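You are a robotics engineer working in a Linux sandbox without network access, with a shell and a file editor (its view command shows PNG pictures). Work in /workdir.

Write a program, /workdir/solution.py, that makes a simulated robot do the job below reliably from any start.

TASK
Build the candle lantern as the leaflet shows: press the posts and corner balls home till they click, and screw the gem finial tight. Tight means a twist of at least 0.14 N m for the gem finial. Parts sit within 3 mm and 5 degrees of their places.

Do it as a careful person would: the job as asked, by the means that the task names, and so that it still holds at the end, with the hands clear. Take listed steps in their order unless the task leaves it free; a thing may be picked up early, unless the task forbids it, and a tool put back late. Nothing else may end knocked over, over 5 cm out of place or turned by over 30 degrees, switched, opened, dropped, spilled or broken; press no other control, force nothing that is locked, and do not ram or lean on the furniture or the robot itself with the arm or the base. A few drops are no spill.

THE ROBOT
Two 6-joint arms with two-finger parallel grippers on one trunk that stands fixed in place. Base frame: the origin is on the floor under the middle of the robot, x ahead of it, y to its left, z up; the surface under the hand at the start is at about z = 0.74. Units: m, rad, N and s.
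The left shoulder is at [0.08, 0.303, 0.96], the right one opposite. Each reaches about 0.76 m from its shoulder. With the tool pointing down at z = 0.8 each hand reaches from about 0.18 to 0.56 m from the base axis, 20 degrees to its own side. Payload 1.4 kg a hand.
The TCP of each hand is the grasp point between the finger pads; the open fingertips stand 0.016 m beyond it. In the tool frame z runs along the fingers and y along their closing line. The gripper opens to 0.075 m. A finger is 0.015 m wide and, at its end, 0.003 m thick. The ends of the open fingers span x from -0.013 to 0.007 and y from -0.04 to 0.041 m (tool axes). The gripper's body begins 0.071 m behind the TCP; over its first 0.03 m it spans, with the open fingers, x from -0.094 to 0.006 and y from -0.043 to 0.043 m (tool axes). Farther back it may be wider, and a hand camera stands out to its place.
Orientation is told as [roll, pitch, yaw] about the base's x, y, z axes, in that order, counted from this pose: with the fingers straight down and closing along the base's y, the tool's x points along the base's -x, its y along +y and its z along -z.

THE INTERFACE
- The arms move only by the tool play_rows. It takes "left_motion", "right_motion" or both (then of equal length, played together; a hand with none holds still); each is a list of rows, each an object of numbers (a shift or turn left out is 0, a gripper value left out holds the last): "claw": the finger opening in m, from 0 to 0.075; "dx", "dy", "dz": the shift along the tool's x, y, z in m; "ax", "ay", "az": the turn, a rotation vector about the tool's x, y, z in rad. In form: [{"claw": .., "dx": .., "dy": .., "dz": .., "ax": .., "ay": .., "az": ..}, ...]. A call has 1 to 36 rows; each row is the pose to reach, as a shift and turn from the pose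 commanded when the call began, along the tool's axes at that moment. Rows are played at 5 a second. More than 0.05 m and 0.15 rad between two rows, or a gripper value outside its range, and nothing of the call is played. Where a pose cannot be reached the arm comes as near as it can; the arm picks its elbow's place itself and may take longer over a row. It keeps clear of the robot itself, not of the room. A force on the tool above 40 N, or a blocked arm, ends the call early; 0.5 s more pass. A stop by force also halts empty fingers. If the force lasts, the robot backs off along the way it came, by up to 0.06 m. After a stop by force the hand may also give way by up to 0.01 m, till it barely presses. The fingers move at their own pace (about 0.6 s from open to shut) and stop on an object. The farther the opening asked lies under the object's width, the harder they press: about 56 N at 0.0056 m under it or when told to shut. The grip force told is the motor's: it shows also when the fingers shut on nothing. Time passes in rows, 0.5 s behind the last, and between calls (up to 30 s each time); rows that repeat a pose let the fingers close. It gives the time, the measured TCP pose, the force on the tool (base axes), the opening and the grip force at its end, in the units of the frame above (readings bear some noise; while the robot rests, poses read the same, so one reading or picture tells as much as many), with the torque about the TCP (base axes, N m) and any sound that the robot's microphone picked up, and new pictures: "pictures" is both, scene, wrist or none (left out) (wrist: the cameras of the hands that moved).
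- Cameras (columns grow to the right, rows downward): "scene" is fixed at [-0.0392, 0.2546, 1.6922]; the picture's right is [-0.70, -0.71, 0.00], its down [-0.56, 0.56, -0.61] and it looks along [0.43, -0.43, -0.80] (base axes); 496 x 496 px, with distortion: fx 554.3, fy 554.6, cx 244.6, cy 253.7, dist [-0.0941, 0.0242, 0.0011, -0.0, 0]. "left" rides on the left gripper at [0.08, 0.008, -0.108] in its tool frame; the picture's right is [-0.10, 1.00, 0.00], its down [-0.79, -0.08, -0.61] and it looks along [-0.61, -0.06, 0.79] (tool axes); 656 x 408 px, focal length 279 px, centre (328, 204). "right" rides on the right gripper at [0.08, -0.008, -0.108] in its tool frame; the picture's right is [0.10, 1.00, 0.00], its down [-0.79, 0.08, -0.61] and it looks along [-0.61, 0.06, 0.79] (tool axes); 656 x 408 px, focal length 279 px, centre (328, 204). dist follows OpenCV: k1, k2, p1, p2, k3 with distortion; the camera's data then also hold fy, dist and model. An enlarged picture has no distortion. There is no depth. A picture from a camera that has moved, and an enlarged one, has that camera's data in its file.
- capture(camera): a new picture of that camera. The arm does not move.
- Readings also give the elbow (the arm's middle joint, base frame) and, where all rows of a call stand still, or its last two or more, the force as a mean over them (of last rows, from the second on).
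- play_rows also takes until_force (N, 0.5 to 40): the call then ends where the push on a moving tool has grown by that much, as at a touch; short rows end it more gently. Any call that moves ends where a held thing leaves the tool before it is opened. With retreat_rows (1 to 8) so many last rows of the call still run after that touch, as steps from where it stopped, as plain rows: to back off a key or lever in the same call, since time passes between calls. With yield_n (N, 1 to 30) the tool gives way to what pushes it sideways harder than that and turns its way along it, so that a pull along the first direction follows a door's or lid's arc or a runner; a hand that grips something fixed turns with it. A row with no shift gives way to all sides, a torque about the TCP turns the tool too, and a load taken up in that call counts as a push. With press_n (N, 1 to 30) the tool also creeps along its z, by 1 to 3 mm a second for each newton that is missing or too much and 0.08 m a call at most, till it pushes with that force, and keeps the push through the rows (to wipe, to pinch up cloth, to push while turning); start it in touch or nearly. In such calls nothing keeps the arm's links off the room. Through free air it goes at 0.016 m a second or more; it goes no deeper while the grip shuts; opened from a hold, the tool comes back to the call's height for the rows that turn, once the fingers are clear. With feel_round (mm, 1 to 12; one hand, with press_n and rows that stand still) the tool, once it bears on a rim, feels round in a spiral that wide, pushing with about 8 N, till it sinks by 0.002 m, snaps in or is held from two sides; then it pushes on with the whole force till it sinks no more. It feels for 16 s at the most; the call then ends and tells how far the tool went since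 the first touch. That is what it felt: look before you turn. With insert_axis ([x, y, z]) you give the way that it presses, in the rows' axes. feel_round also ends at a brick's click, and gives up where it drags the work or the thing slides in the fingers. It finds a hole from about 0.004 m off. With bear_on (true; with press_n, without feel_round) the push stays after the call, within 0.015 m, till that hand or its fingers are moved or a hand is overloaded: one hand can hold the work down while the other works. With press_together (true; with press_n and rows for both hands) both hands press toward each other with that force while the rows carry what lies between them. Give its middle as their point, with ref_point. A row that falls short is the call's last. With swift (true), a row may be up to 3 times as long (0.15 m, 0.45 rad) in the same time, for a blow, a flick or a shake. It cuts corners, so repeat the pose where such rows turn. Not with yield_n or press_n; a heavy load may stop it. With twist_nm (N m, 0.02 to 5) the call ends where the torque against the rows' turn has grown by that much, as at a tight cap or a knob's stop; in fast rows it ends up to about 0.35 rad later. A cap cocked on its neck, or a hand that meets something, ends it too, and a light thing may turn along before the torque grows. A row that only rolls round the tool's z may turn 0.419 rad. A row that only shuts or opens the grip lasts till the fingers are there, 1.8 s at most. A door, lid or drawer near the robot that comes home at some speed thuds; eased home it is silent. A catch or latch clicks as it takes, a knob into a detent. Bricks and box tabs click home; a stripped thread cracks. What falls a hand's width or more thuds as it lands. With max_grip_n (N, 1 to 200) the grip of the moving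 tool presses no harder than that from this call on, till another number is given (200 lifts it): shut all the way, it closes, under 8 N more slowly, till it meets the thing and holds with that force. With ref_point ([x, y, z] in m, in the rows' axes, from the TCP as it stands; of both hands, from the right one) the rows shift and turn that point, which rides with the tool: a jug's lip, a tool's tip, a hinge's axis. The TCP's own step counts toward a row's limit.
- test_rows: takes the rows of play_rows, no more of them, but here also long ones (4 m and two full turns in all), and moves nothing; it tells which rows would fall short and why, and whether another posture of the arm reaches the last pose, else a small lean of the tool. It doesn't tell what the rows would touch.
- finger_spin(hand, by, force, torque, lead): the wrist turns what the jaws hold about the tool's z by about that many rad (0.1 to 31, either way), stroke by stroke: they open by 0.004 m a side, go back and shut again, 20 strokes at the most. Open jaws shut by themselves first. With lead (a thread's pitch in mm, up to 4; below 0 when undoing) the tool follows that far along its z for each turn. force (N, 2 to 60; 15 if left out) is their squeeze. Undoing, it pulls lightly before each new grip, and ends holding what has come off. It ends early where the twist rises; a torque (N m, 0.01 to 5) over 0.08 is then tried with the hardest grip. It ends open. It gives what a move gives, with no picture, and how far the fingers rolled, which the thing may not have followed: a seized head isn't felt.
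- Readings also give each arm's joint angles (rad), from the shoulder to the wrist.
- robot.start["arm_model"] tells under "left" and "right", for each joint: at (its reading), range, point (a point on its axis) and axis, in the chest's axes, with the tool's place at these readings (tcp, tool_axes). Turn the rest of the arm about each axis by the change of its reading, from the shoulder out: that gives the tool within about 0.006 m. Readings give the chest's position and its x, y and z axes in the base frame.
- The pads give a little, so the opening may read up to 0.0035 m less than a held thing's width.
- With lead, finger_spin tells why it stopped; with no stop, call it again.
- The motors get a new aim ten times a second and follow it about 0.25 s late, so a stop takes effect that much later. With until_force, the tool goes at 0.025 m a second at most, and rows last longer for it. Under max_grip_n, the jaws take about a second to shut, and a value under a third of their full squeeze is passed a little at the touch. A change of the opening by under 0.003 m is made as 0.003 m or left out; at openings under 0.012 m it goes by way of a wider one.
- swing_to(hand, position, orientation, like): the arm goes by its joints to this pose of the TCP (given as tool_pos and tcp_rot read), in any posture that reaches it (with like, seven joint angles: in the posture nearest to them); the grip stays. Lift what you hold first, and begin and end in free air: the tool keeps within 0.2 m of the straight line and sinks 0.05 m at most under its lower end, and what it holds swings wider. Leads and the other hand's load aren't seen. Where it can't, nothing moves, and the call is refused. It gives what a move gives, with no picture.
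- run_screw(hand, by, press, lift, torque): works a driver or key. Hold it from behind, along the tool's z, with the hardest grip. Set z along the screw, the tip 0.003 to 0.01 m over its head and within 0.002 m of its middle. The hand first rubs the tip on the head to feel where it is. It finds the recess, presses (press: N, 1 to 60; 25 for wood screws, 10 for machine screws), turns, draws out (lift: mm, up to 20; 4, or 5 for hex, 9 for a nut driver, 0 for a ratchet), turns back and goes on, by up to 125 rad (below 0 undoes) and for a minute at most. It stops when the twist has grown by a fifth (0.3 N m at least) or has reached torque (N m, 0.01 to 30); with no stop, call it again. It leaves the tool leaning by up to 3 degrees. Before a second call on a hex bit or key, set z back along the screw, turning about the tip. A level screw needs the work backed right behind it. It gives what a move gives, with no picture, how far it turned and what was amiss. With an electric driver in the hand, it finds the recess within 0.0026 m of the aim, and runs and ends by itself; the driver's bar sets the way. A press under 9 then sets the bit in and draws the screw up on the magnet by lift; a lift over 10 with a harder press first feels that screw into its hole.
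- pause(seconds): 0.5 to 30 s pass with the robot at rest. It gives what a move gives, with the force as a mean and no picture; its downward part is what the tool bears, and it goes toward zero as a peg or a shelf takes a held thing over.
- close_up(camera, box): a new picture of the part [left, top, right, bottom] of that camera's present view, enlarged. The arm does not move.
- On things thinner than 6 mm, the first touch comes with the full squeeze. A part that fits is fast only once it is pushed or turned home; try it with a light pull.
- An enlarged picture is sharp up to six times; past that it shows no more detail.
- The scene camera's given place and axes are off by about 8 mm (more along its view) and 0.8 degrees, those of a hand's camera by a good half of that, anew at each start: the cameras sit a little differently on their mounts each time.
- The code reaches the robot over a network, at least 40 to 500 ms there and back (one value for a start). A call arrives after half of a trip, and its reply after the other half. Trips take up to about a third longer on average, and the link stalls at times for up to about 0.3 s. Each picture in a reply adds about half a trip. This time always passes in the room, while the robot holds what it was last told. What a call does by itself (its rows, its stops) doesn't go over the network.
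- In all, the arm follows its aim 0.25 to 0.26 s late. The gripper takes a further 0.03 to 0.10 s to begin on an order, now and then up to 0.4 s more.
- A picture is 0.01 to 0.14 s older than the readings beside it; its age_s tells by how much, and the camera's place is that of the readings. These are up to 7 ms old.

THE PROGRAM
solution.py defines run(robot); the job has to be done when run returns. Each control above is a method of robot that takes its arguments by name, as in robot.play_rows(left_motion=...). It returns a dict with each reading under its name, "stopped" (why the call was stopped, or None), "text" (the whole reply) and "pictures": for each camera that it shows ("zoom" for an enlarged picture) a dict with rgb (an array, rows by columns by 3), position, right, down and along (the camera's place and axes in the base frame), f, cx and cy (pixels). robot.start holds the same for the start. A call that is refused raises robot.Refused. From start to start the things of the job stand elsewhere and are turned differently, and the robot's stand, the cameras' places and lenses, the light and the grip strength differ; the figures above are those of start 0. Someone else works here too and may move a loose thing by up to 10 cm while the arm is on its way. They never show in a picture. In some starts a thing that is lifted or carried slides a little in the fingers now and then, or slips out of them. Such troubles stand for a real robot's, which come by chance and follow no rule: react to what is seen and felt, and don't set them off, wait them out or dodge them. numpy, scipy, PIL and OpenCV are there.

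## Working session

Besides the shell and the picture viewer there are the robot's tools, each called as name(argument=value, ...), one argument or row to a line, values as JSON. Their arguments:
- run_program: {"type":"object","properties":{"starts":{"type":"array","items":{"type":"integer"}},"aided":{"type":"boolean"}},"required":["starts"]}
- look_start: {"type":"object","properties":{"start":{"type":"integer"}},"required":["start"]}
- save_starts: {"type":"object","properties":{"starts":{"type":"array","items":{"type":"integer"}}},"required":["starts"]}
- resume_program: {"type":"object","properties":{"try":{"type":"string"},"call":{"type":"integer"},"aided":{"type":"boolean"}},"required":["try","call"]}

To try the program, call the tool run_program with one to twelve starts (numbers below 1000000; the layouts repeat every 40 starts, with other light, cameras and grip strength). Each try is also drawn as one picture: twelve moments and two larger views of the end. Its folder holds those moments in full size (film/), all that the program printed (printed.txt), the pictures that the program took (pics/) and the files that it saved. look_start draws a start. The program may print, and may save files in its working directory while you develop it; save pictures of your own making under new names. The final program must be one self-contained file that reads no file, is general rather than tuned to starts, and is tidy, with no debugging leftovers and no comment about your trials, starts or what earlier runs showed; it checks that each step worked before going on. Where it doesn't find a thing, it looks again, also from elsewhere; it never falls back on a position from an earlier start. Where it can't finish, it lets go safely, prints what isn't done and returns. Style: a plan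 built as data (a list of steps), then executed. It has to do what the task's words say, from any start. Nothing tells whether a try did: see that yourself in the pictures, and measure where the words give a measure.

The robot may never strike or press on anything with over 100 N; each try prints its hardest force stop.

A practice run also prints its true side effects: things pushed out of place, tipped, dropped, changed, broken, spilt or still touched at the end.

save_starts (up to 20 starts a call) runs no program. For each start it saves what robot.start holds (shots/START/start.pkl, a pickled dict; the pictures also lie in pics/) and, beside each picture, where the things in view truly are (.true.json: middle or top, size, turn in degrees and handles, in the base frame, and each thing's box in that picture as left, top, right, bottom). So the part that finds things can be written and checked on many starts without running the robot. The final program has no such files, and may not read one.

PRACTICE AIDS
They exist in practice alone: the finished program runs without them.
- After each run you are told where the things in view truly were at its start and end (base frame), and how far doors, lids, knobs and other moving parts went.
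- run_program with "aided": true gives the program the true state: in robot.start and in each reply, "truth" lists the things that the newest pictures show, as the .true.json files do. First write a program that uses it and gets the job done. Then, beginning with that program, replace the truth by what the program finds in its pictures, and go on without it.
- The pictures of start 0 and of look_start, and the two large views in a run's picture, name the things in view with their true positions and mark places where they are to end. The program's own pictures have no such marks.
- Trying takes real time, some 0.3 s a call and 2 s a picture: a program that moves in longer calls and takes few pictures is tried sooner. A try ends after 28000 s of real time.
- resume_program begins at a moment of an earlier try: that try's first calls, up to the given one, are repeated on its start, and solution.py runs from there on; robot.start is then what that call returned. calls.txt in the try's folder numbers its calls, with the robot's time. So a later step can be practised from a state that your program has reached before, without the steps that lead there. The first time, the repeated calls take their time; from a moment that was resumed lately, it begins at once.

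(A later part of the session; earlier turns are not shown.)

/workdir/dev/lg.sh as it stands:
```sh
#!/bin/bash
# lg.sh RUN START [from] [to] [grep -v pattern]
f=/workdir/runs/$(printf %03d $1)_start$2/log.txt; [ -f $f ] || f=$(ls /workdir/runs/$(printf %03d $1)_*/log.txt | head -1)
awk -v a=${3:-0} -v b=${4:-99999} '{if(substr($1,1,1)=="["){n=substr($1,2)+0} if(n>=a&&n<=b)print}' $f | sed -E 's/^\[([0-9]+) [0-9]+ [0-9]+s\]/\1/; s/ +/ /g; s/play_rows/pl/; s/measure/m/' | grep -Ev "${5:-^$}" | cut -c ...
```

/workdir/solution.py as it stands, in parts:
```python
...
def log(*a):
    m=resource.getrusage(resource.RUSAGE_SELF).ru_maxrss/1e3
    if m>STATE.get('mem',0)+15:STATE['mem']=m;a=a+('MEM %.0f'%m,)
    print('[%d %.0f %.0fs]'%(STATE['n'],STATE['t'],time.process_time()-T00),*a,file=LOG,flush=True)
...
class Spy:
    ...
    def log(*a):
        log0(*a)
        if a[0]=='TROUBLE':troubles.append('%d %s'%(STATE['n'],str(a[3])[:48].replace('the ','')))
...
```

run_program(
  starts=[110,71,72,73,74,75,76,77,198,79],
)

```text
start 110: the program ran to its end; ended at 1990 s after 1547 calls; force stops 0; side effects: none; picture: runs/058_start110/film.png
truly, at the start (base frame, m): lantern plinth middle [0.483, 0.028, 0.753], turned -131.0 degrees; mirror pane middle [0.379, 0.316, 0.797], turned -88.0 degrees; lattice pane middle [0.447, 0.318, 0.797], turned -88.0 degrees; lattice pane middle [0.515, 0.321, 0.797], turned -88.0 degrees; lattice pane middle [0.583, 0.323, 0.797], turned -88.0 degrees; candle cup middle [0.381, -0.135, 0.76], turned 54.0 degrees; battery candle middle [0.379, -0.323, 0.781], turned -163.0 degrees; top frame middle [0.558, -0.165, 0.759], turned -89.0 degrees; lantern roof middle [0.591, -0.302, 0.774], turned -89.0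 degrees; grooved post middle [0.385, 0.196, 0.808], turned -88.0 degrees; grooved post middle [0.453, 0.198, 0.808], turned -88.0 degrees; grooved post middle [0.521, 0.201, 0.808], turned -88.0 degrees; grooved post middle [0.589, 0.203, 0.808], turned -88.0 degrees; gem finial middle [0.492, -0.35, 0.76], turned -124.0 degrees; corner ball middle [0.385, -0.265, 0.758], turned 82.0 degrees; corner ball middle [0.415, -0.194, 0.758], turned 3.0 degrees
truly, at the end (base frame, m): lantern plinth middle [0.403, 0.037, 0.753], turned -119.0 degrees; lattice pane middle [0.379, -0.007, 0.809], turned 152.0 degrees; lattice pane middle [0.359, 0.062, 0.809], turned -119.0 degrees; top frame middle [0.403, 0.037, 0.871], turned -30.0 degrees; lantern roof middle [0.403, 0.037, 0.895], turned -29.0 degrees; grooved post middle [0.422, -0.031, 0.808], turned -119.0 degrees; grooved post middle [0.335, 0.017, 0.808], turned -120.0 degrees; gem finial middle [0.403, 0.037, 0.924], turned -135.0 degrees; corner ball middle [0.33, 0.017, 0.885], turned -82.0 degrees; corner ball middle [0.383, 0.109, 0.885], turned -100.0 degrees; corner ball middle [0.475, 0.057, 0.885], turned 40.0 degrees; corner ball middle [0.422, -0.035, 0.885], turned -43.0 degrees
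calls 1547 done 20 1413 fingers do not get round finial

start 71: the program ran to its end; ended at 1450 s after 1224 calls; force stops 0; side effects: none; picture: runs/058_start71/film.png
truly, at the start (base frame, m): lantern plinth middle [0.451, -0.161, 0.753], turned -36.0 degrees; mirror pane middle [0.334, 0.134, 0.797], turned -90.0 degrees; lattice pane middle [0.402, 0.134, 0.797], turned -90.0 degrees; lattice pane middle [0.47, 0.133, 0.797], turned -90.0 degrees; lattice pane middle [0.538, 0.133, 0.797], turned -90.0 degrees; candle cup middle [0.344, -0.35, 0.76], turned -91.0 degrees; battery candle middle [0.373, -0.418, 0.781], turned 6.0 degrees; top frame middle [0.493, -0.384, 0.759], turned -91.0 degrees; lantern roof middle [0.525, -0.59, 0.772], turned 95.0 degrees; grooved post middle [0.335, 0.014, 0.808], turned -90.0 degrees; grooved post middle [0.403, 0.014, 0.808], turned -90.0 degrees; grooved post middle [0.471, 0.013, 0.808], turned -90.0 degrees; grooved post middle [0.539, 0.013, 0.808], turned -90.0 degrees; gem finial middle [0.334, -0.54, 0.76], turned -91.0 degrees; corner ball middle [0.492, -0.509, 0.758], turned 92.0 degrees; corner ball middle [0.352, -0.483, 0.758], turned -75.0 degrees
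truly, at the end (base frame, m): lantern plinth middle [0.361, -0.171, 0.753], turned -37.0 degrees; mirror pane middle [0.402, -0.201, 0.809], turned -127.0 degrees; lattice pane middle [0.391, -0.132, 0.809], turned 143.0 degrees; lattice pane middle [0.332, -0.212, 0.809], turned -37.0 degrees; lattice pane middle [0.321, -0.141, 0.809], turned -127.0 degrees; candle cup middle [0.36, -0.171, 0.772], turned 160.0 degrees; battery candle middle [0.359, -0.171, 0.797], turned -111.0 degrees; top frame middle [0.361, -0.171, 0.871], turned 53.0 degrees; lantern roof middle [0.361, -0.172, 0.895], turned -127.0 degrees; grooved post middle [0.431, -0.161, 0.808], turned 143.0 degrees; grooved post middle [0.371, -0.241, 0.808], turned 144.0 degrees; grooved post middle [0.351, -0.101, 0.808], turned -127.0 degrees; grooved post middle [0.291, -0.182, 0.808], turned -35.0 degrees; gem finial middle [0.361, -0.172, 0.924], turned 82.0 degrees; corner ball middle [0.435, -0.16, 0.885], turned -157.0 degrees; corner ball middle [0.287, -0.181, 0.885], turned 63.0 degrees
calls 1224 done 20 802 ball 3 is not where it should be

start 72: the program ran to its end; ended at 1588 s after 1237 calls; force stops 0; side effects: none; picture: runs/058_start72/film.png
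truly, at the start (base frame, m): lantern plinth middle [0.306, -0.172, 0.753], turned -23.0 degrees; mirror pane middle [0.255, 0.11, 0.797], turned -83.0 degrees; lattice pane middle [0.322, 0.118, 0.797], turned -83.0 degrees; lattice pane middle [0.39, 0.126, 0.797], turned -83.0 degrees; lattice pane middle [0.457, 0.134, 0.797], turned -83.0 degrees; candle cup middle [0.257, -0.316, 0.76], turned -173.0 degrees; battery candle middle [0.287, -0.412, 0.781], turned -45.0 degrees; top frame middle [0.403, -0.375, 0.759], turned -90.0 degrees; lantern roof middle [0.454, -0.624, 0.766], turned -84.0 degrees; grooved post middle [0.271, -0.009, 0.808], turned -83.0 degrees; grooved post middle [0.338, -0.001, 0.808], turned -83.0 degrees; grooved post middle [0.406, 0.007, 0.808], turned -83.0 degrees; grooved post middle [0.473, 0.015, 0.808], turned -83.0 degrees; gem finial middle [0.414, -0.479, 0.76], turned 71.0 degrees; corner ball middle [0.313, -0.506, 0.758], turned 135.0 degrees; corner ball middle [0.173, -0.436, 0.749], turned -15.0 degrees
truly, at the end (base frame, m): lantern plinth middle [0.307, -0.171, 0.753], turned -23.0 degrees; mirror pane middle [0.352, -0.191, 0.809], turned -113.0 degrees; lattice pane middle [0.327, -0.126, 0.809], turned 157.0 degrees; lattice pane middle [0.262, -0.151, 0.809], turned -113.0 degrees; candle cup middle [0.307, -0.171, 0.772], turned -145.0 degrees; battery candle middle [0.307, -0.171, 0.797], turned -120.0 degrees; top frame middle [0.307, -0.171, 0.871], turned 66.0 degrees; lantern roof middle [0.307, -0.172, 0.895], turned 66.0 degrees; grooved post middle [0.372, -0.145, 0.808], turned 157.0 degrees; grooved post middle [0.28, -0.106, 0.808], turned -23.0 degrees; grooved post middle [0.241, -0.198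, 0.808], turned -23.0 degrees; gem finial middle [0.307, -0.172, 0.924], turned -84.0 degrees; corner ball middle [0.237, -0.199, 0.885], turned -112.0 degrees; corner ball middle [0.377, -0.144, 0.885], turned 114.0 degrees; corner ball middle [0.28, -0.102, 0.885], turned -172.0 degrees; corner ball middle [0.334, -0.241, 0.885], turned -176.0 degrees
calls 1237 done 20 915 fingers did not get hold of ball 1

start 73: the program ran to its end; ended at 1557 s after 1393 calls; force stops 0; side effects: none; picture: runs/058_start73/film.png
truly, at the start (base frame, m): lantern plinth middle [0.386, -0.206, 0.753], turned -123.0 degrees; mirror pane middle [0.272, 0.089, 0.797], turned -93.0 degrees; lattice pane middle [0.34, 0.086, 0.797], turned -93.0 degrees; lattice pane middle [0.408, 0.082, 0.797], turned -93.0 degrees; lattice pane middle [0.475, 0.079, 0.797], turned -93.0 degrees; candle cup middle [0.32, -0.377, 0.76], turned -177.0 degrees; battery candle middle [0.303, -0.475, 0.781], turned -90.0 degrees; top frame middle [0.453, -0.425, 0.759], turned -90.0 degrees; lantern roof middle [0.507, -0.634, 0.771], turned -6.0 degrees; grooved post middle [0.267, -0.031, 0.808], turned -93.0 degrees; grooved post middle [0.335, -0.034, 0.808], turned -93.0 degrees; grooved post middle [0.403, -0.038, 0.808], turned -93.0 degrees; grooved post middle [0.471, -0.041, 0.808], turned -93.0 degrees; gem finial middle [0.304, -0.647, 0.753], turned -40.0 degrees; corner ball middle [0.247, -0.596, 0.752], turned 144.0 degrees; corner ball middle [0.393, -0.65, 0.749], turned 32.0 degrees
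truly, at the end (base frame, m): lantern plinth middle [0.386, -0.204, 0.753], turned -123.0 degrees; lattice pane middle [0.358, -0.246, 0.809], turned 147.0 degrees; candle cup middle [0.386, -0.204, 0.772], turned -2.0 degrees; battery candle middle [0.386, -0.204, 0.797], turned 160.0 degrees; top frame middle [0.386, -0.204, 0.871], turned -34.0 degrees; lantern roof middle [0.386, -0.205, 0.895], turned 57.0 degrees; grooved post middle [0.455, -0.19, 0.808], turned 147.0 degrees; grooved post middle [0.401, -0.274, 0.808], turned 148.0 degrees; grooved post middle [0.371, -0.135, 0.808], turned -123.0 degrees; grooved post middle [0.317, -0.219, 0.808], turned -123.0 degrees; gem finial middle [0.386, -0.205, 0.924], turned -7.0 degrees; corner ball middle [0.312, -0.219, 0.885], turned 98.0 degrees; corner ball middle [0.401, -0.277, 0.885], turned 136.0 degrees; corner ball middle [0.459, -0.189, 0.885], turned -74.0 degrees; corner ball middle [0.371, -0.131, 0.885], turned 30.0 degrees; roof board middle [0.408, -0.48, 0.758], turned -90.0 degrees
calls 1393 done 20 65 cameras do not agree where plinth is

start 74: the program ran to its end; ended at 1325 s after 1182 calls; force stops 0; side effects: none; picture: runs/058_start74/film.png
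truly, at the start (base frame, m): lantern plinth middle [0.368, -0.096, 0.753], turned -89.0 degrees; mirror pane middle [0.217, 0.178, 0.797], turned -92.0 degrees; lattice pane middle [0.285, 0.176, 0.797], turned -92.0 degrees; lattice pane middle [0.353, 0.174, 0.797], turned -92.0 degrees; lattice pane middle [0.42, 0.172, 0.797], turned -92.0 degrees; candle cup middle [0.241, -0.315, 0.76], turned -81.0 degrees; battery candle middle [0.266, -0.383, 0.781], turned -85.0 degrees; top frame middle [0.403, -0.273, 0.759], turned 7.0 degrees; lantern roof middle [0.458, -0.538, 0.771], turned 106.0 degrees; grooved post middle [0.215, 0.058, 0.808], turned -92.0 degrees; grooved post middle [0.283, 0.056, 0.808], turned -92.0 degrees; grooved post middle [0.351, 0.054, 0.808], turned -92.0 degrees; grooved post middle [0.418, 0.052, 0.808], turned -92.0 degrees; gem finial middle [0.198, -0.501, 0.752], turned -22.0 degrees; corner ball middle [0.319, -0.387, 0.758], turned 55.0 degrees; corner ball middle [0.376, -0.487, 0.758], turned 65.0 degrees
truly, at the end (base frame, m): lantern plinth middle [0.317, -0.086, 0.753], turned -77.0 degrees; mirror pane middle [0.366, -0.074, 0.809], turned -77.0 degrees; lattice pane middle [0.306, -0.037, 0.809], turned 13.0 degrees; lattice pane middle [0.329, -0.134, 0.809], turned -167.0 degrees; candle cup middle [0.316, -0.086, 0.772], turned -173.0 degrees; battery candle middle [0.315, -0.086, 0.797], turned -71.0 degrees; top frame middle [0.317, -0.086, 0.871], turned -168.0 degrees; lantern roof middle [0.318, -0.086, 0.895], turned -168.0 degrees; grooved post middle [0.377, -0.123, 0.808], turned -77.0 degrees; grooved post middle [0.355, -0.026, 0.808], turned 13.0 degrees; grooved post middle [0.257, -0.048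, 0.808], turned 13.0 degrees; grooved post middle [0.28, -0.146, 0.808], turned -77.0 degrees; gem finial middle [0.318, -0.086, 0.924], turned -139.0 degrees; corner ball middle [0.277, -0.149, 0.885], turned 156.0 degrees; corner ball middle [0.254, -0.045, 0.885], turned -13.0 degrees; corner ball middle [0.358, -0.023, 0.885], turned 114.0 degrees
calls 1182 done 20

start 75: the program ran to its end; ended at 1671 s after 1322 calls; force stops 0; side effects: none; picture: runs/058_start75/film.png
truly, at the start (base frame, m): lantern plinth middle [0.404, -0.074, 0.753], turned 43.0 degrees; mirror pane middle [0.363, 0.226, 0.797], turned -88.0 degrees; lattice pane middle [0.431, 0.228, 0.797], turned -88.0 degrees; lattice pane middle [0.499, 0.23, 0.797], turned -88.0 degrees; lattice pane middle [0.567, 0.233, 0.797], turned -88.0 degrees; candle cup middle [0.305, -0.235, 0.76], turned -72.0 degrees; battery candle middle [0.348, -0.33, 0.781], turned -89.0 degrees; top frame middle [0.497, -0.277, 0.759], turned -89.0 degrees; lantern roof middle [0.554, -0.472, 0.773], turned -92.0 degrees; grooved post middle [0.368, 0.106, 0.808], turned -88.0 degrees; grooved post middle [0.436, 0.109, 0.808], turned -88.0 degrees; grooved post middle [0.504, 0.111, 0.808], turned -88.0 degrees; grooved post middle [0.572, 0.113, 0.808], turned -88.0 degrees; gem finial middle [0.345, -0.44, 0.76], turned -89.0 degrees; corner ball middle [0.309, -0.39, 0.758], turned -69.0 degrees; corner ball middle [0.404, -0.427, 0.758], turned -149.0 degrees
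truly, at the end (base frame, m): lantern plinth middle [0.33, -0.087, 0.753], turned 14.0 degrees; mirror pane middle [0.378, -0.075, 0.809], turned -76.0 degrees; lattice pane middle [0.317, -0.039, 0.809], turned 14.0 degrees; lattice pane middle [0.342, -0.135, 0.809], turned 14.0 degrees; lattice pane middle [0.281, -0.1, 0.809], turned -76.0 degrees; candle cup middle [0.329, -0.088, 0.772], turned -163.0 degrees; battery candle middle [0.329, -0.088, 0.797], turned -78.0 degrees; top frame middle [0.33, -0.087, 0.871], turned -77.0 degrees; lantern roof middle [0.33, -0.087, 0.895], turned -78.0 degrees; grooved post middle [0.366, -0.026, 0.808], turned 14.0 degrees; grooved post middle [0.39, -0.123, 0.808], turned -166.0 degrees; grooved post middle [0.269, -0.051, 0.808], turned -76.0 degrees; grooved post middle [0.293, -0.148, 0.808], turned -166.0 degrees; gem finial middle [0.33, -0.087, 0.924], turned 41.0 degrees; corner ball middle [0.29, -0.151, 0.885], turned 126.0 degrees; corner ball middle [0.393, -0.127, 0.885], turned 45.0 degrees
calls 1322 done 20 966 ball 2 is not where it should be

start 76: the program ran to its end; ended at 1476 s after 1377 calls; force stops 0; side effects: none; picture: runs/058_start76/film.png
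truly, at the start (base frame, m): lantern plinth middle [0.434, -0.167, 0.753], turned -158.0 degrees; mirror pane middle [0.233, 0.122, 0.797], turned -88.0 degrees; lattice pane middle [0.301, 0.124, 0.797], turned -88.0 degrees; lattice pane middle [0.369, 0.126, 0.797], turned -88.0 degrees; lattice pane middle [0.437, 0.129, 0.797], turned -88.0 degrees; candle cup middle [0.245, -0.293, 0.758], turned 157.0 degrees; battery candle middle [0.283, -0.432, 0.781], turned 163.0 degrees; top frame middle [0.403, -0.375, 0.759], turned -90.0 degrees; lantern roof middle [0.433, -0.512, 0.774], turned -90.0 degrees; grooved post middle [0.239, 0.002, 0.808], turned -88.0 degrees; grooved post middle [0.307, 0.004, 0.808], turned -88.0 degrees; grooved post middle [0.375, 0.007, 0.808], turned -88.0 degrees; grooved post middle [0.443, 0.009, 0.808], turned -88.0 degrees; gem finial middle [0.249, -0.608, 0.752], turned 30.0 degrees; corner ball middle [0.251, -0.506, 0.758], turned -28.0 degrees; corner ball middle [0.163, -0.546, 0.75], turned 25.0 degrees
truly, at the end (base frame, m): lantern plinth middle [0.386, -0.172, 0.753], turned -158.0 degrees; mirror pane middle [0.433, -0.154, 0.809], turned -68.0 degrees; lattice pane middle [0.404, -0.219, 0.809], turned -158.0 degrees; lattice pane middle [0.34, -0.19, 0.809], turned -68.0 degrees; top frame middle [0.385, -0.172, 0.871], turned 22.0 degrees; lantern roof middle [0.385, -0.172, 0.895], turned 112.0 degrees; grooved post middle [0.451, -0.2, 0.808], turned -158.0 degrees; grooved post middle [0.321, -0.144, 0.808], turned -68.0 degrees; grooved post middle [0.358, -0.237, 0.808], turned -69.0 degrees; gem finial middle [0.385, -0.172, 0.924], turned -173.0 degrees; corner ball middle [0.317, -0.142,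 0.885], turned 158.0 degrees; corner ball middle [0.454, -0.202, 0.885], turned -147.0 degrees; corner ball middle [0.415, -0.103, 0.885], turned 126.0 degrees; corner ball middle [0.356, -0.241, 0.885], turned -12.0 degrees; roof board middle [0.358, -0.43, 0.758], turned -90.0 degrees
calls 1377 done 20

start 77: the program ran to its end; ended at 1743 s after 1339 calls; force stops 0; side effects: none; picture: runs/058_start77/film.png
truly, at the start (base frame, m): lantern plinth middle [0.474, -0.092, 0.753], turned -8.0 degrees; mirror pane middle [0.347, 0.187, 0.797], turned -94.0 degrees; lattice pane middle [0.415, 0.183, 0.797], turned -94.0 degrees; lattice pane middle [0.483, 0.179, 0.797], turned -94.0 degrees; lattice pane middle [0.55, 0.175, 0.797], turned -94.0 degrees; candle cup middle [0.321, -0.302, 0.76], turned 82.0 degrees; battery candle middle [0.353, -0.375, 0.781], turned -90.0 degrees; top frame middle [0.503, -0.325, 0.759], turned -90.0 degrees; lantern roof middle [0.533, -0.462, 0.774], turned -90.0 degrees; grooved post middle [0.341, 0.068, 0.808], turned -94.0 degrees; grooved post middle [0.409, 0.063, 0.808], turned -94.0 degrees; grooved post middle [0.477, 0.059, 0.808], turned -94.0 degrees; grooved post middle [0.545, 0.055, 0.808], turned -94.0 degrees; gem finial middle [0.336, -0.45, 0.76], turned -142.0 degrees; corner ball middle [0.454, -0.439, 0.758], turned 162.0 degrees; corner ball middle [0.403, -0.43, 0.758], turned -90.0 degrees
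truly, at the end (base frame, m): lantern plinth middle [0.336, -0.079, 0.753], turned 10.0 degrees; mirror pane middle [0.385, -0.071, 0.809], turned -80.0 degrees; lattice pane middle [0.327, -0.03, 0.809], turned 10.0 degrees; lattice pane middle [0.344, -0.129, 0.809], turned 10.0 degrees; lattice pane middle [0.286, -0.087, 0.809], turned -81.0 degrees; candle cup middle [0.336, -0.079, 0.772], turned -31.0 degrees; battery candle middle [0.335, -0.078, 0.797], turned -34.0 degrees; top frame middle [0.336, -0.079, 0.871], turned 9.0 degrees; lantern roof middle [0.336, -0.08, 0.895], turned -81.0 degrees; grooved post middle [0.376, -0.021, 0.808], turned -79.0 degrees; grooved post middle [0.393, -0.12, 0.808], turned -170.0 degrees; grooved post middle [0.278, -0.038, 0.808], turned -81.0 degrees; grooved post middle [0.295, -0.137, 0.808], turned -170.0 degrees; gem finial middle [0.336, -0.08, 0.924], turned 77.0 degrees; corner ball middle [0.275, -0.035, 0.885], turned -97.0 degrees; corner ball middle [0.38, -0.019, 0.885], turned 86.0 degrees
calls 1339 done 20 108 right arm was stopped (stopped in row 5 (rig; 110 plinth is not where it should be

start 198: the program ran to its end; ended at 1592 s after 1304 calls; force stops 0; side effects: none; picture: runs/058_start198/film.png
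truly, at the start (base frame, m): lantern plinth middle [0.409, 0.245, 0.753], turned 1.0 degrees; mirror pane middle [0.282, 0.512, 0.797], turned -84.0 degrees; lattice pane middle [0.35, 0.519, 0.797], turned -84.0 degrees; lattice pane middle [0.417, 0.527, 0.797], turned -84.0 degrees; lattice pane middle [0.485, 0.534, 0.797], turned -84.0 degrees; candle cup middle [0.315, 0.092, 0.76], turned -21.0 degrees; battery candle middle [0.269, 0.012, 0.781], turned -11.0 degrees; top frame middle [0.433, 0.083, 0.759], turned -6.0 degrees; lantern roof middle [0.561, -0.212, 0.766], turned 71.0 degrees; grooved post middle [0.297, 0.393, 0.808], turned -84.0 degrees; grooved post middle [0.364, 0.4, 0.808], turned -84.0 degrees; grooved post middle [0.432, 0.407, 0.808], turned -84.0 degrees; grooved post middle [0.499, 0.415, 0.808], turned -84.0 degrees; gem finial middle [0.3, -0.148, 0.76], turned 32.0 degrees; corner ball middle [0.255, 0.07, 0.758], turned -8.0 degrees; corner ball middle [0.368, -0.176, 0.75], turned -3.0 degrees
truly, at the end (base frame, m): lattice pane middle [0.408, 0.203, 0.809], turned -177.0 degrees; lattice pane middle [0.356, 0.251, 0.809], turned 93.0 degrees; top frame middle [0.405, 0.254, 0.871], turned 2.0 degrees; lantern roof middle [0.405, 0.254, 0.895], turned 1.0 degrees; grooved post middle [0.357, 0.202, 0.808], turned -88.0 degrees; gem finial middle [0.405, 0.254, 0.924], turned -156.0 degrees; corner ball middle [0.459, 0.202, 0.885], turned -83.0 degrees; corner ball middle [0.354, 0.199, 0.885], turned 96.0 degrees; corner ball middle [0.456, 0.308, 0.885], turned 39.0 degrees; pane board middle [0.395, 0.484, 0.758], turned -84.0 degrees
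calls 1304 done 20 1038 finial is not where it should be

start 79: the program ran to its end; ended at 1620 s after 1280 calls; force stops 0; side effects: none; picture: runs/058_start79/film.png
truly, at the start (base frame, m): lantern plinth middle [0.414, -0.193, 0.753], turned -84.0 degrees; mirror pane middle [0.263, 0.135, 0.797], turned -93.0 degrees; lattice pane middle [0.331, 0.132, 0.797], turned -93.0 degrees; lattice pane middle [0.399, 0.129, 0.797], turned -93.0 degrees; lattice pane middle [0.467, 0.126, 0.797], turned -93.0 degrees; candle cup middle [0.262, -0.32, 0.76], turned 96.0 degrees; battery candle middle [0.311, -0.484, 0.781], turned 88.0 degrees; top frame middle [0.395, -0.385, 0.759], turned -89.0 degrees; lantern roof middle [0.427, -0.521, 0.774], turned -89.0 degrees; grooved post middle [0.26, 0.015, 0.808], turned -93.0 degrees; grooved post middle [0.327, 0.012, 0.808], turned -93.0 degrees; grooved post middle [0.395, 0.009, 0.808], turned -93.0 degrees; grooved post middle [0.463, 0.006, 0.808], turned -93.0 degrees; gem finial middle [0.21, -0.546, 0.76], turned -119.0 degrees; corner ball middle [0.212, -0.501, 0.758], turned -169.0 degrees; corner ball middle [0.226, -0.378, 0.758], turned -59.0 degrees
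truly, at the end (base frame, m): lantern plinth middle [0.409, -0.183, 0.753], turned -86.0 degrees; mirror pane middle [0.459, -0.181, 0.809], turned -87.0 degrees; lattice pane middle [0.407, -0.133, 0.809], turned -176.0 degrees; lattice pane middle [0.413, -0.233, 0.809], turned -177.0 degrees; lattice pane middle [0.359, -0.185, 0.809], turned -87.0 degrees; candle cup middle [0.408, -0.182, 0.772], turned -139.0 degrees; battery candle middle [0.407, -0.183, 0.797], turned 150.0 degrees; top frame middle [0.409, -0.183, 0.871], turned 93.0 degrees; lantern roof middle [0.408, -0.183, 0.895], turned -86.0 degrees; grooved post middle [0.456, -0.13, 0.808], turned -86.0 degrees; grooved post middle [0.462, -0.229, 0.808], turned 94.0 degrees; grooved post middle [0.356, -0.136, 0.808], turned -176.0 degrees; grooved post middle [0.362, -0.236, 0.808], turned -84.0 degrees; gem finial middle [0.408, -0.183, 0.924], turned 78.0 degrees; corner ball middle [0.465, -0.233, 0.885], turned 60.0 degrees; corner ball middle [0.458, -0.127, 0.885], turned 45.0 degrees
calls 1280 done 20 930 ball 2 is not where it should be
```

```bash
cd /workdir; cp -r src tmp/src_058; python dev/final.py; W=260 dev/lg.sh 58 77 100 122 'None|FRONT' | head -40; echo; W=110 dev/lg.sh 58 73 0 66 'pl |None|FRONT|ball|cup|candle|finial|roof' | head -40; grep -c "NOT THERE" runs/058*/log.txt; for s in 110 71 72 73 74 75 76 77 198 79; do grep -c "measure . tray" runs/058_start$s/log.txt; done | tr '\n' ' '
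```

```text
unused local calibrate step
unused local bring_near step
2638 lines; longest 130 ; over 130: 0
100 pl r 3 [-1.53 -0.12 20.04 -0.3 -0.1 -0.04] F[-1. -2. 1.] T[0.02 0.05 0. ] w74.5 
101 pl r 1 [ 0.55 -1.31 0.08 -0.36 -0.1 -0.03] F[4. 2. 2.] T[-0.11 0.13 0.04] w74.5 
102 pl r 1 [-0.53 -1.6 -0.02 0.67 -0.1 -0.02] F[-7. -2. 3.] T[ 0.03 -0.02 -0.03] w74.5 
103 pl r 1 [ 0.47 -1.2 -0.01 0.56 0.01 -0.13] F[-5. -2. 0.] T[ 0.03 -0.02 -0.05] w74.5 
104 pl r 2 [0. 0. 0. 0. 0. 0.] F[-2. -2. 1.] T[ 0.17 -0.16 -0.04] w63.5 
105 pl r 6 [ 0.46 0.3 -35.93 0.09 -0.11 -0.12] F[-2. 0. -5.] T[ 0.1 -0.04 -0.03] w63.5 
106 m r plinth True sup 0.59 seen 0.68 surp 0 moved [-0.1 0.5 -0.1 -0.1 -0.3 -0.1] z1.3
108 pl r 6 [ 72.55 -111.73 -4.76 -1.88 0.08 -23.79] F[-1. 0. 0.] T[ 0.02 -0.01 0.02] w0.0 {'stopped': 'stopped in row 5 (right hand): the held thing left the tool; the commanded pose is now the md one', 'stopped in row 5 (right hand)': 'the held thing left the
108 TEXT stopped in row 5 (right hand): the held thing left the tool; the commanded pose is now the md one
108 TROUBLE plinth within reach : the right arm was stopped (stopped in row 5 (right hand): the held thing left the tool; the commanded pose is now the md one)
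110 pl r 3 [ 19.62 -25.94 8.01 0.76 0.4 -4.91] F[ 4. 2. -1.] T[-0.01 0.05 -0.01] w0.0 
110 TROUBLE plinth within reach : the plinth is not where it should be
112 pl r 11 [ -39.27 -102.43 -166.74 -1.97 -2.29 -61.01] F[-1. -1. -1.] T[-0.03 -0.02 -0.1 ] w0.0 
113 m r rack True sup 0.65 seen 0.46 surp 2 moved [ 1.7 -1.4 0.7 -0.1 -0.2 -0.1] z1.0
113 m r tray True sup 0.63 seen 0.61 surp 8 moved [-2.8 -0.7 -0. 0.1 0. -0.1] z1.0
114 examine plinth sup 0.71 seen 0.74 col 0.80 [ 0.41 -0.08 0.75] tilt 0/0
114 WORK PLACE [-0.08 -0.01 0.21] cost 18.5, staying 49.7
115 FETCH plinth right cost 0.5 tilt 0 [-0. -2. 37.] slant 0
116 pl r 12 [-139.02 44.36 163.39 -1.01 1.61 -70.41] F[ 1. -0. 0.] T[-0.03 0.03 -0.05] w74.8 
117 m r plinth True sup 0.70 seen 0.73 surp 4 moved [-1.2 2.5 0.2 0. -0. 0. ] z1.7
118 m r right True sup 0.78 seen 0.89 surp 0 moved [-0. 0. -0. 0. -0. -0.] z2.4
119 pl r 3 [-5.19 3.77 21.64 -0.56 0.34 -0.68] F[-5. -4. 0.] T[ 0.06 0. -0.06] w74.8 
120 pl r 1 [ 1.52 -0.06 -0.02 -0.08 -0.06 0.31] F[-0. -0. 1.] T[-0.01 0.02 -0.02] w74.8 
121 pl r 1 [ 1.81 -0.07 -0.03 -0.19 0.05 0.2 ] F[ 3. 3. -1.] T[0. 0.01 0.03] w74.8 
122 m r plinth True sup 0.72 seen 0.73 surp 1 moved [ 0.7 -0.7 0.1 -0. -0.1 -0.2] z1.6

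1 pause r 0 {'seconds': 0.5} F[ 0. -0. -0.] T[-0.03 0.01 0.04] w75.0 MEM 97
3 m r right True sup 0.79 seen 1.00 surp 5 moved [-3.5 0.4 2.4 -0.1 0.5 -0.7] z2.6 MEM 210
5 m l left True sup 0.84 seen 1.00 surp 2 moved [ 3.7 0.3 0.6 0.3 0.4 -0.1] z2.6
5 CHECKPOINT arms calibrated
10 examine plinth sup 0.71 seen 0.89 col 0.97 [ 0.38 -0.21 0.74] tilt 1/0 MEM 266
11 examine frame sup 0.63 seen 0.90 col 1.00 [ 0.38 -0.2 0.76] tilt 1/1 MEM 342
11 examine rack sup 0.70 seen 0.57 col 0.94 [0.37 0.05 0.81] tilt 0/0
21 m r plinth True sup 0.57 seen 0.73 surp 5 moved [-17.2 -19.4 -6.7 -1.6 4.2 -2.5] z1.0
21 m r rack True sup 0.51 seen 0.72 surp 1 moved [ 0.9 -0.2 -1. -0.3 0. -0.1] z1.0
25 examine tray sup 0.82 seen 0.49 col 0.50 [ 0.41 -0.46 0.76] tilt 0/0
29 m l plinth True sup 0.74 seen 0.37 surp 1 moved [-1.6 0.8 0.6 -0.2 0.3 -0.1] z1.0
29 m l rack True sup 0.64 seen 0.52 surp 2 moved [-0.4 0.3 0.9 0. 0.1 -0.1] z1.0
33 m r plinth True sup 0.68 seen 0.46 surp 2 moved [ 2.9 -1.7 -0.8 -0.2 -0.2 0. ] z1.0
33 m r rack True sup 0.63 seen 0.56 surp 2 moved [-0.8 -0. 1.3 0.1 0. 0.2] z1.0
33 m r tray True sup 0.79 seen 0.65 surp 11 moved [-2.4 -1.6 1. -0. -0.1 -0.1] z1.0
34 examine frame sup 0.94 seen 0.57 col 0.90 [ 0.46 -0.41 0.76] tilt 0/0
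39 m r plinth True sup 0.54 seen 0.43 surp 2 moved [ 4.9 5.4 1.7 0.4 -0.1 -0. ] z1.0
39 m r tray True sup 0.78 seen 0.64 surp 12 moved [-0.5 -3.5 2. 0.1 -0.1 -0.1] z1.0
44 m l rack True sup 0.59 seen 0.55 surp 1 moved [-0.1 -0.1 0.1 0.1 -0.2 -0.2] z1.0
47 m l rack True sup 0.64 seen 0.47 surp 4 moved [ 0.8 0.8 1.8 -0.3 -0.1 -0. ] z1.0
51 m r tray True sup 0.80 seen 0.54 surp 2 moved [ 1. -0.5 0.8 -0.2 -0.3 0.3] z1.0
55 m r plinth True sup 0.65 seen 0.89 surp 1 moved [ 1. 0.2 -0.8 0.1 0. -0.1] z1.0
55 m r tray True sup 0.71 seen 0.28 surp 1 moved [-0.2 -0.4 0.4 -0. -0. -0. ] z1.0
56 m r plinth True sup 0.73 seen 0.89 surp 6 moved [ 0.2 -0.8 -0.8 0. -0. 0. ] z2.6
59 m r plinth True sup 0.55 seen 0.80 surp 1 moved [-0.9 -0.5 -0.4 -0. 0.2 -0.2] z1.0
59 m r tray True sup 0.80 seen 0.25 surp 0 moved [-0. 0.3 -0.1 0. 0. 0. ] z1.0
60 m r plinth False sup 0.45 seen 0.80 surp -1 moved [ 0. -0. 0. -0. 0. 0.] z2.3
61 pause r 0 {'seconds': 0.5} F[-1. 1. -0.] T[-0.02 -0.02 0.03] w14.3 
63 m r right True sup 0.80 seen 1.00 surp 5 moved [ 0.8 2.3 3.7 0.5 0.4 -0.6] z2.6
65 m l left True sup 0.64 seen 1.00 surp 3 moved [ 1.8 2.7 1.1 -0.1 0.5 0. ] z2.6
65 TROUBLE arms calibrated : the cameras do not agree where the plinth is
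runs/058_start110/log.txt:0
runs/058_start198/log.txt:0
runs/058_start71/log.txt:0
runs/058_start72/log.txt:0
runs/058_start73/log.txt:0
runs/058_start74/log.txt:0
runs/058_start75/log.txt:4
runs/058_start76/log.txt:0
runs/058_start77/log.txt:1
runs/058_start79/log.txt:0
6 8 12 18 8 7 14 11 11 7 
```

```bash
cd /workdir && cp solution.py tmp/solution_059.py && grep -c "log(" solution.py; python -c "import solution" && rm -rf __pycache__
```

```text
0
```

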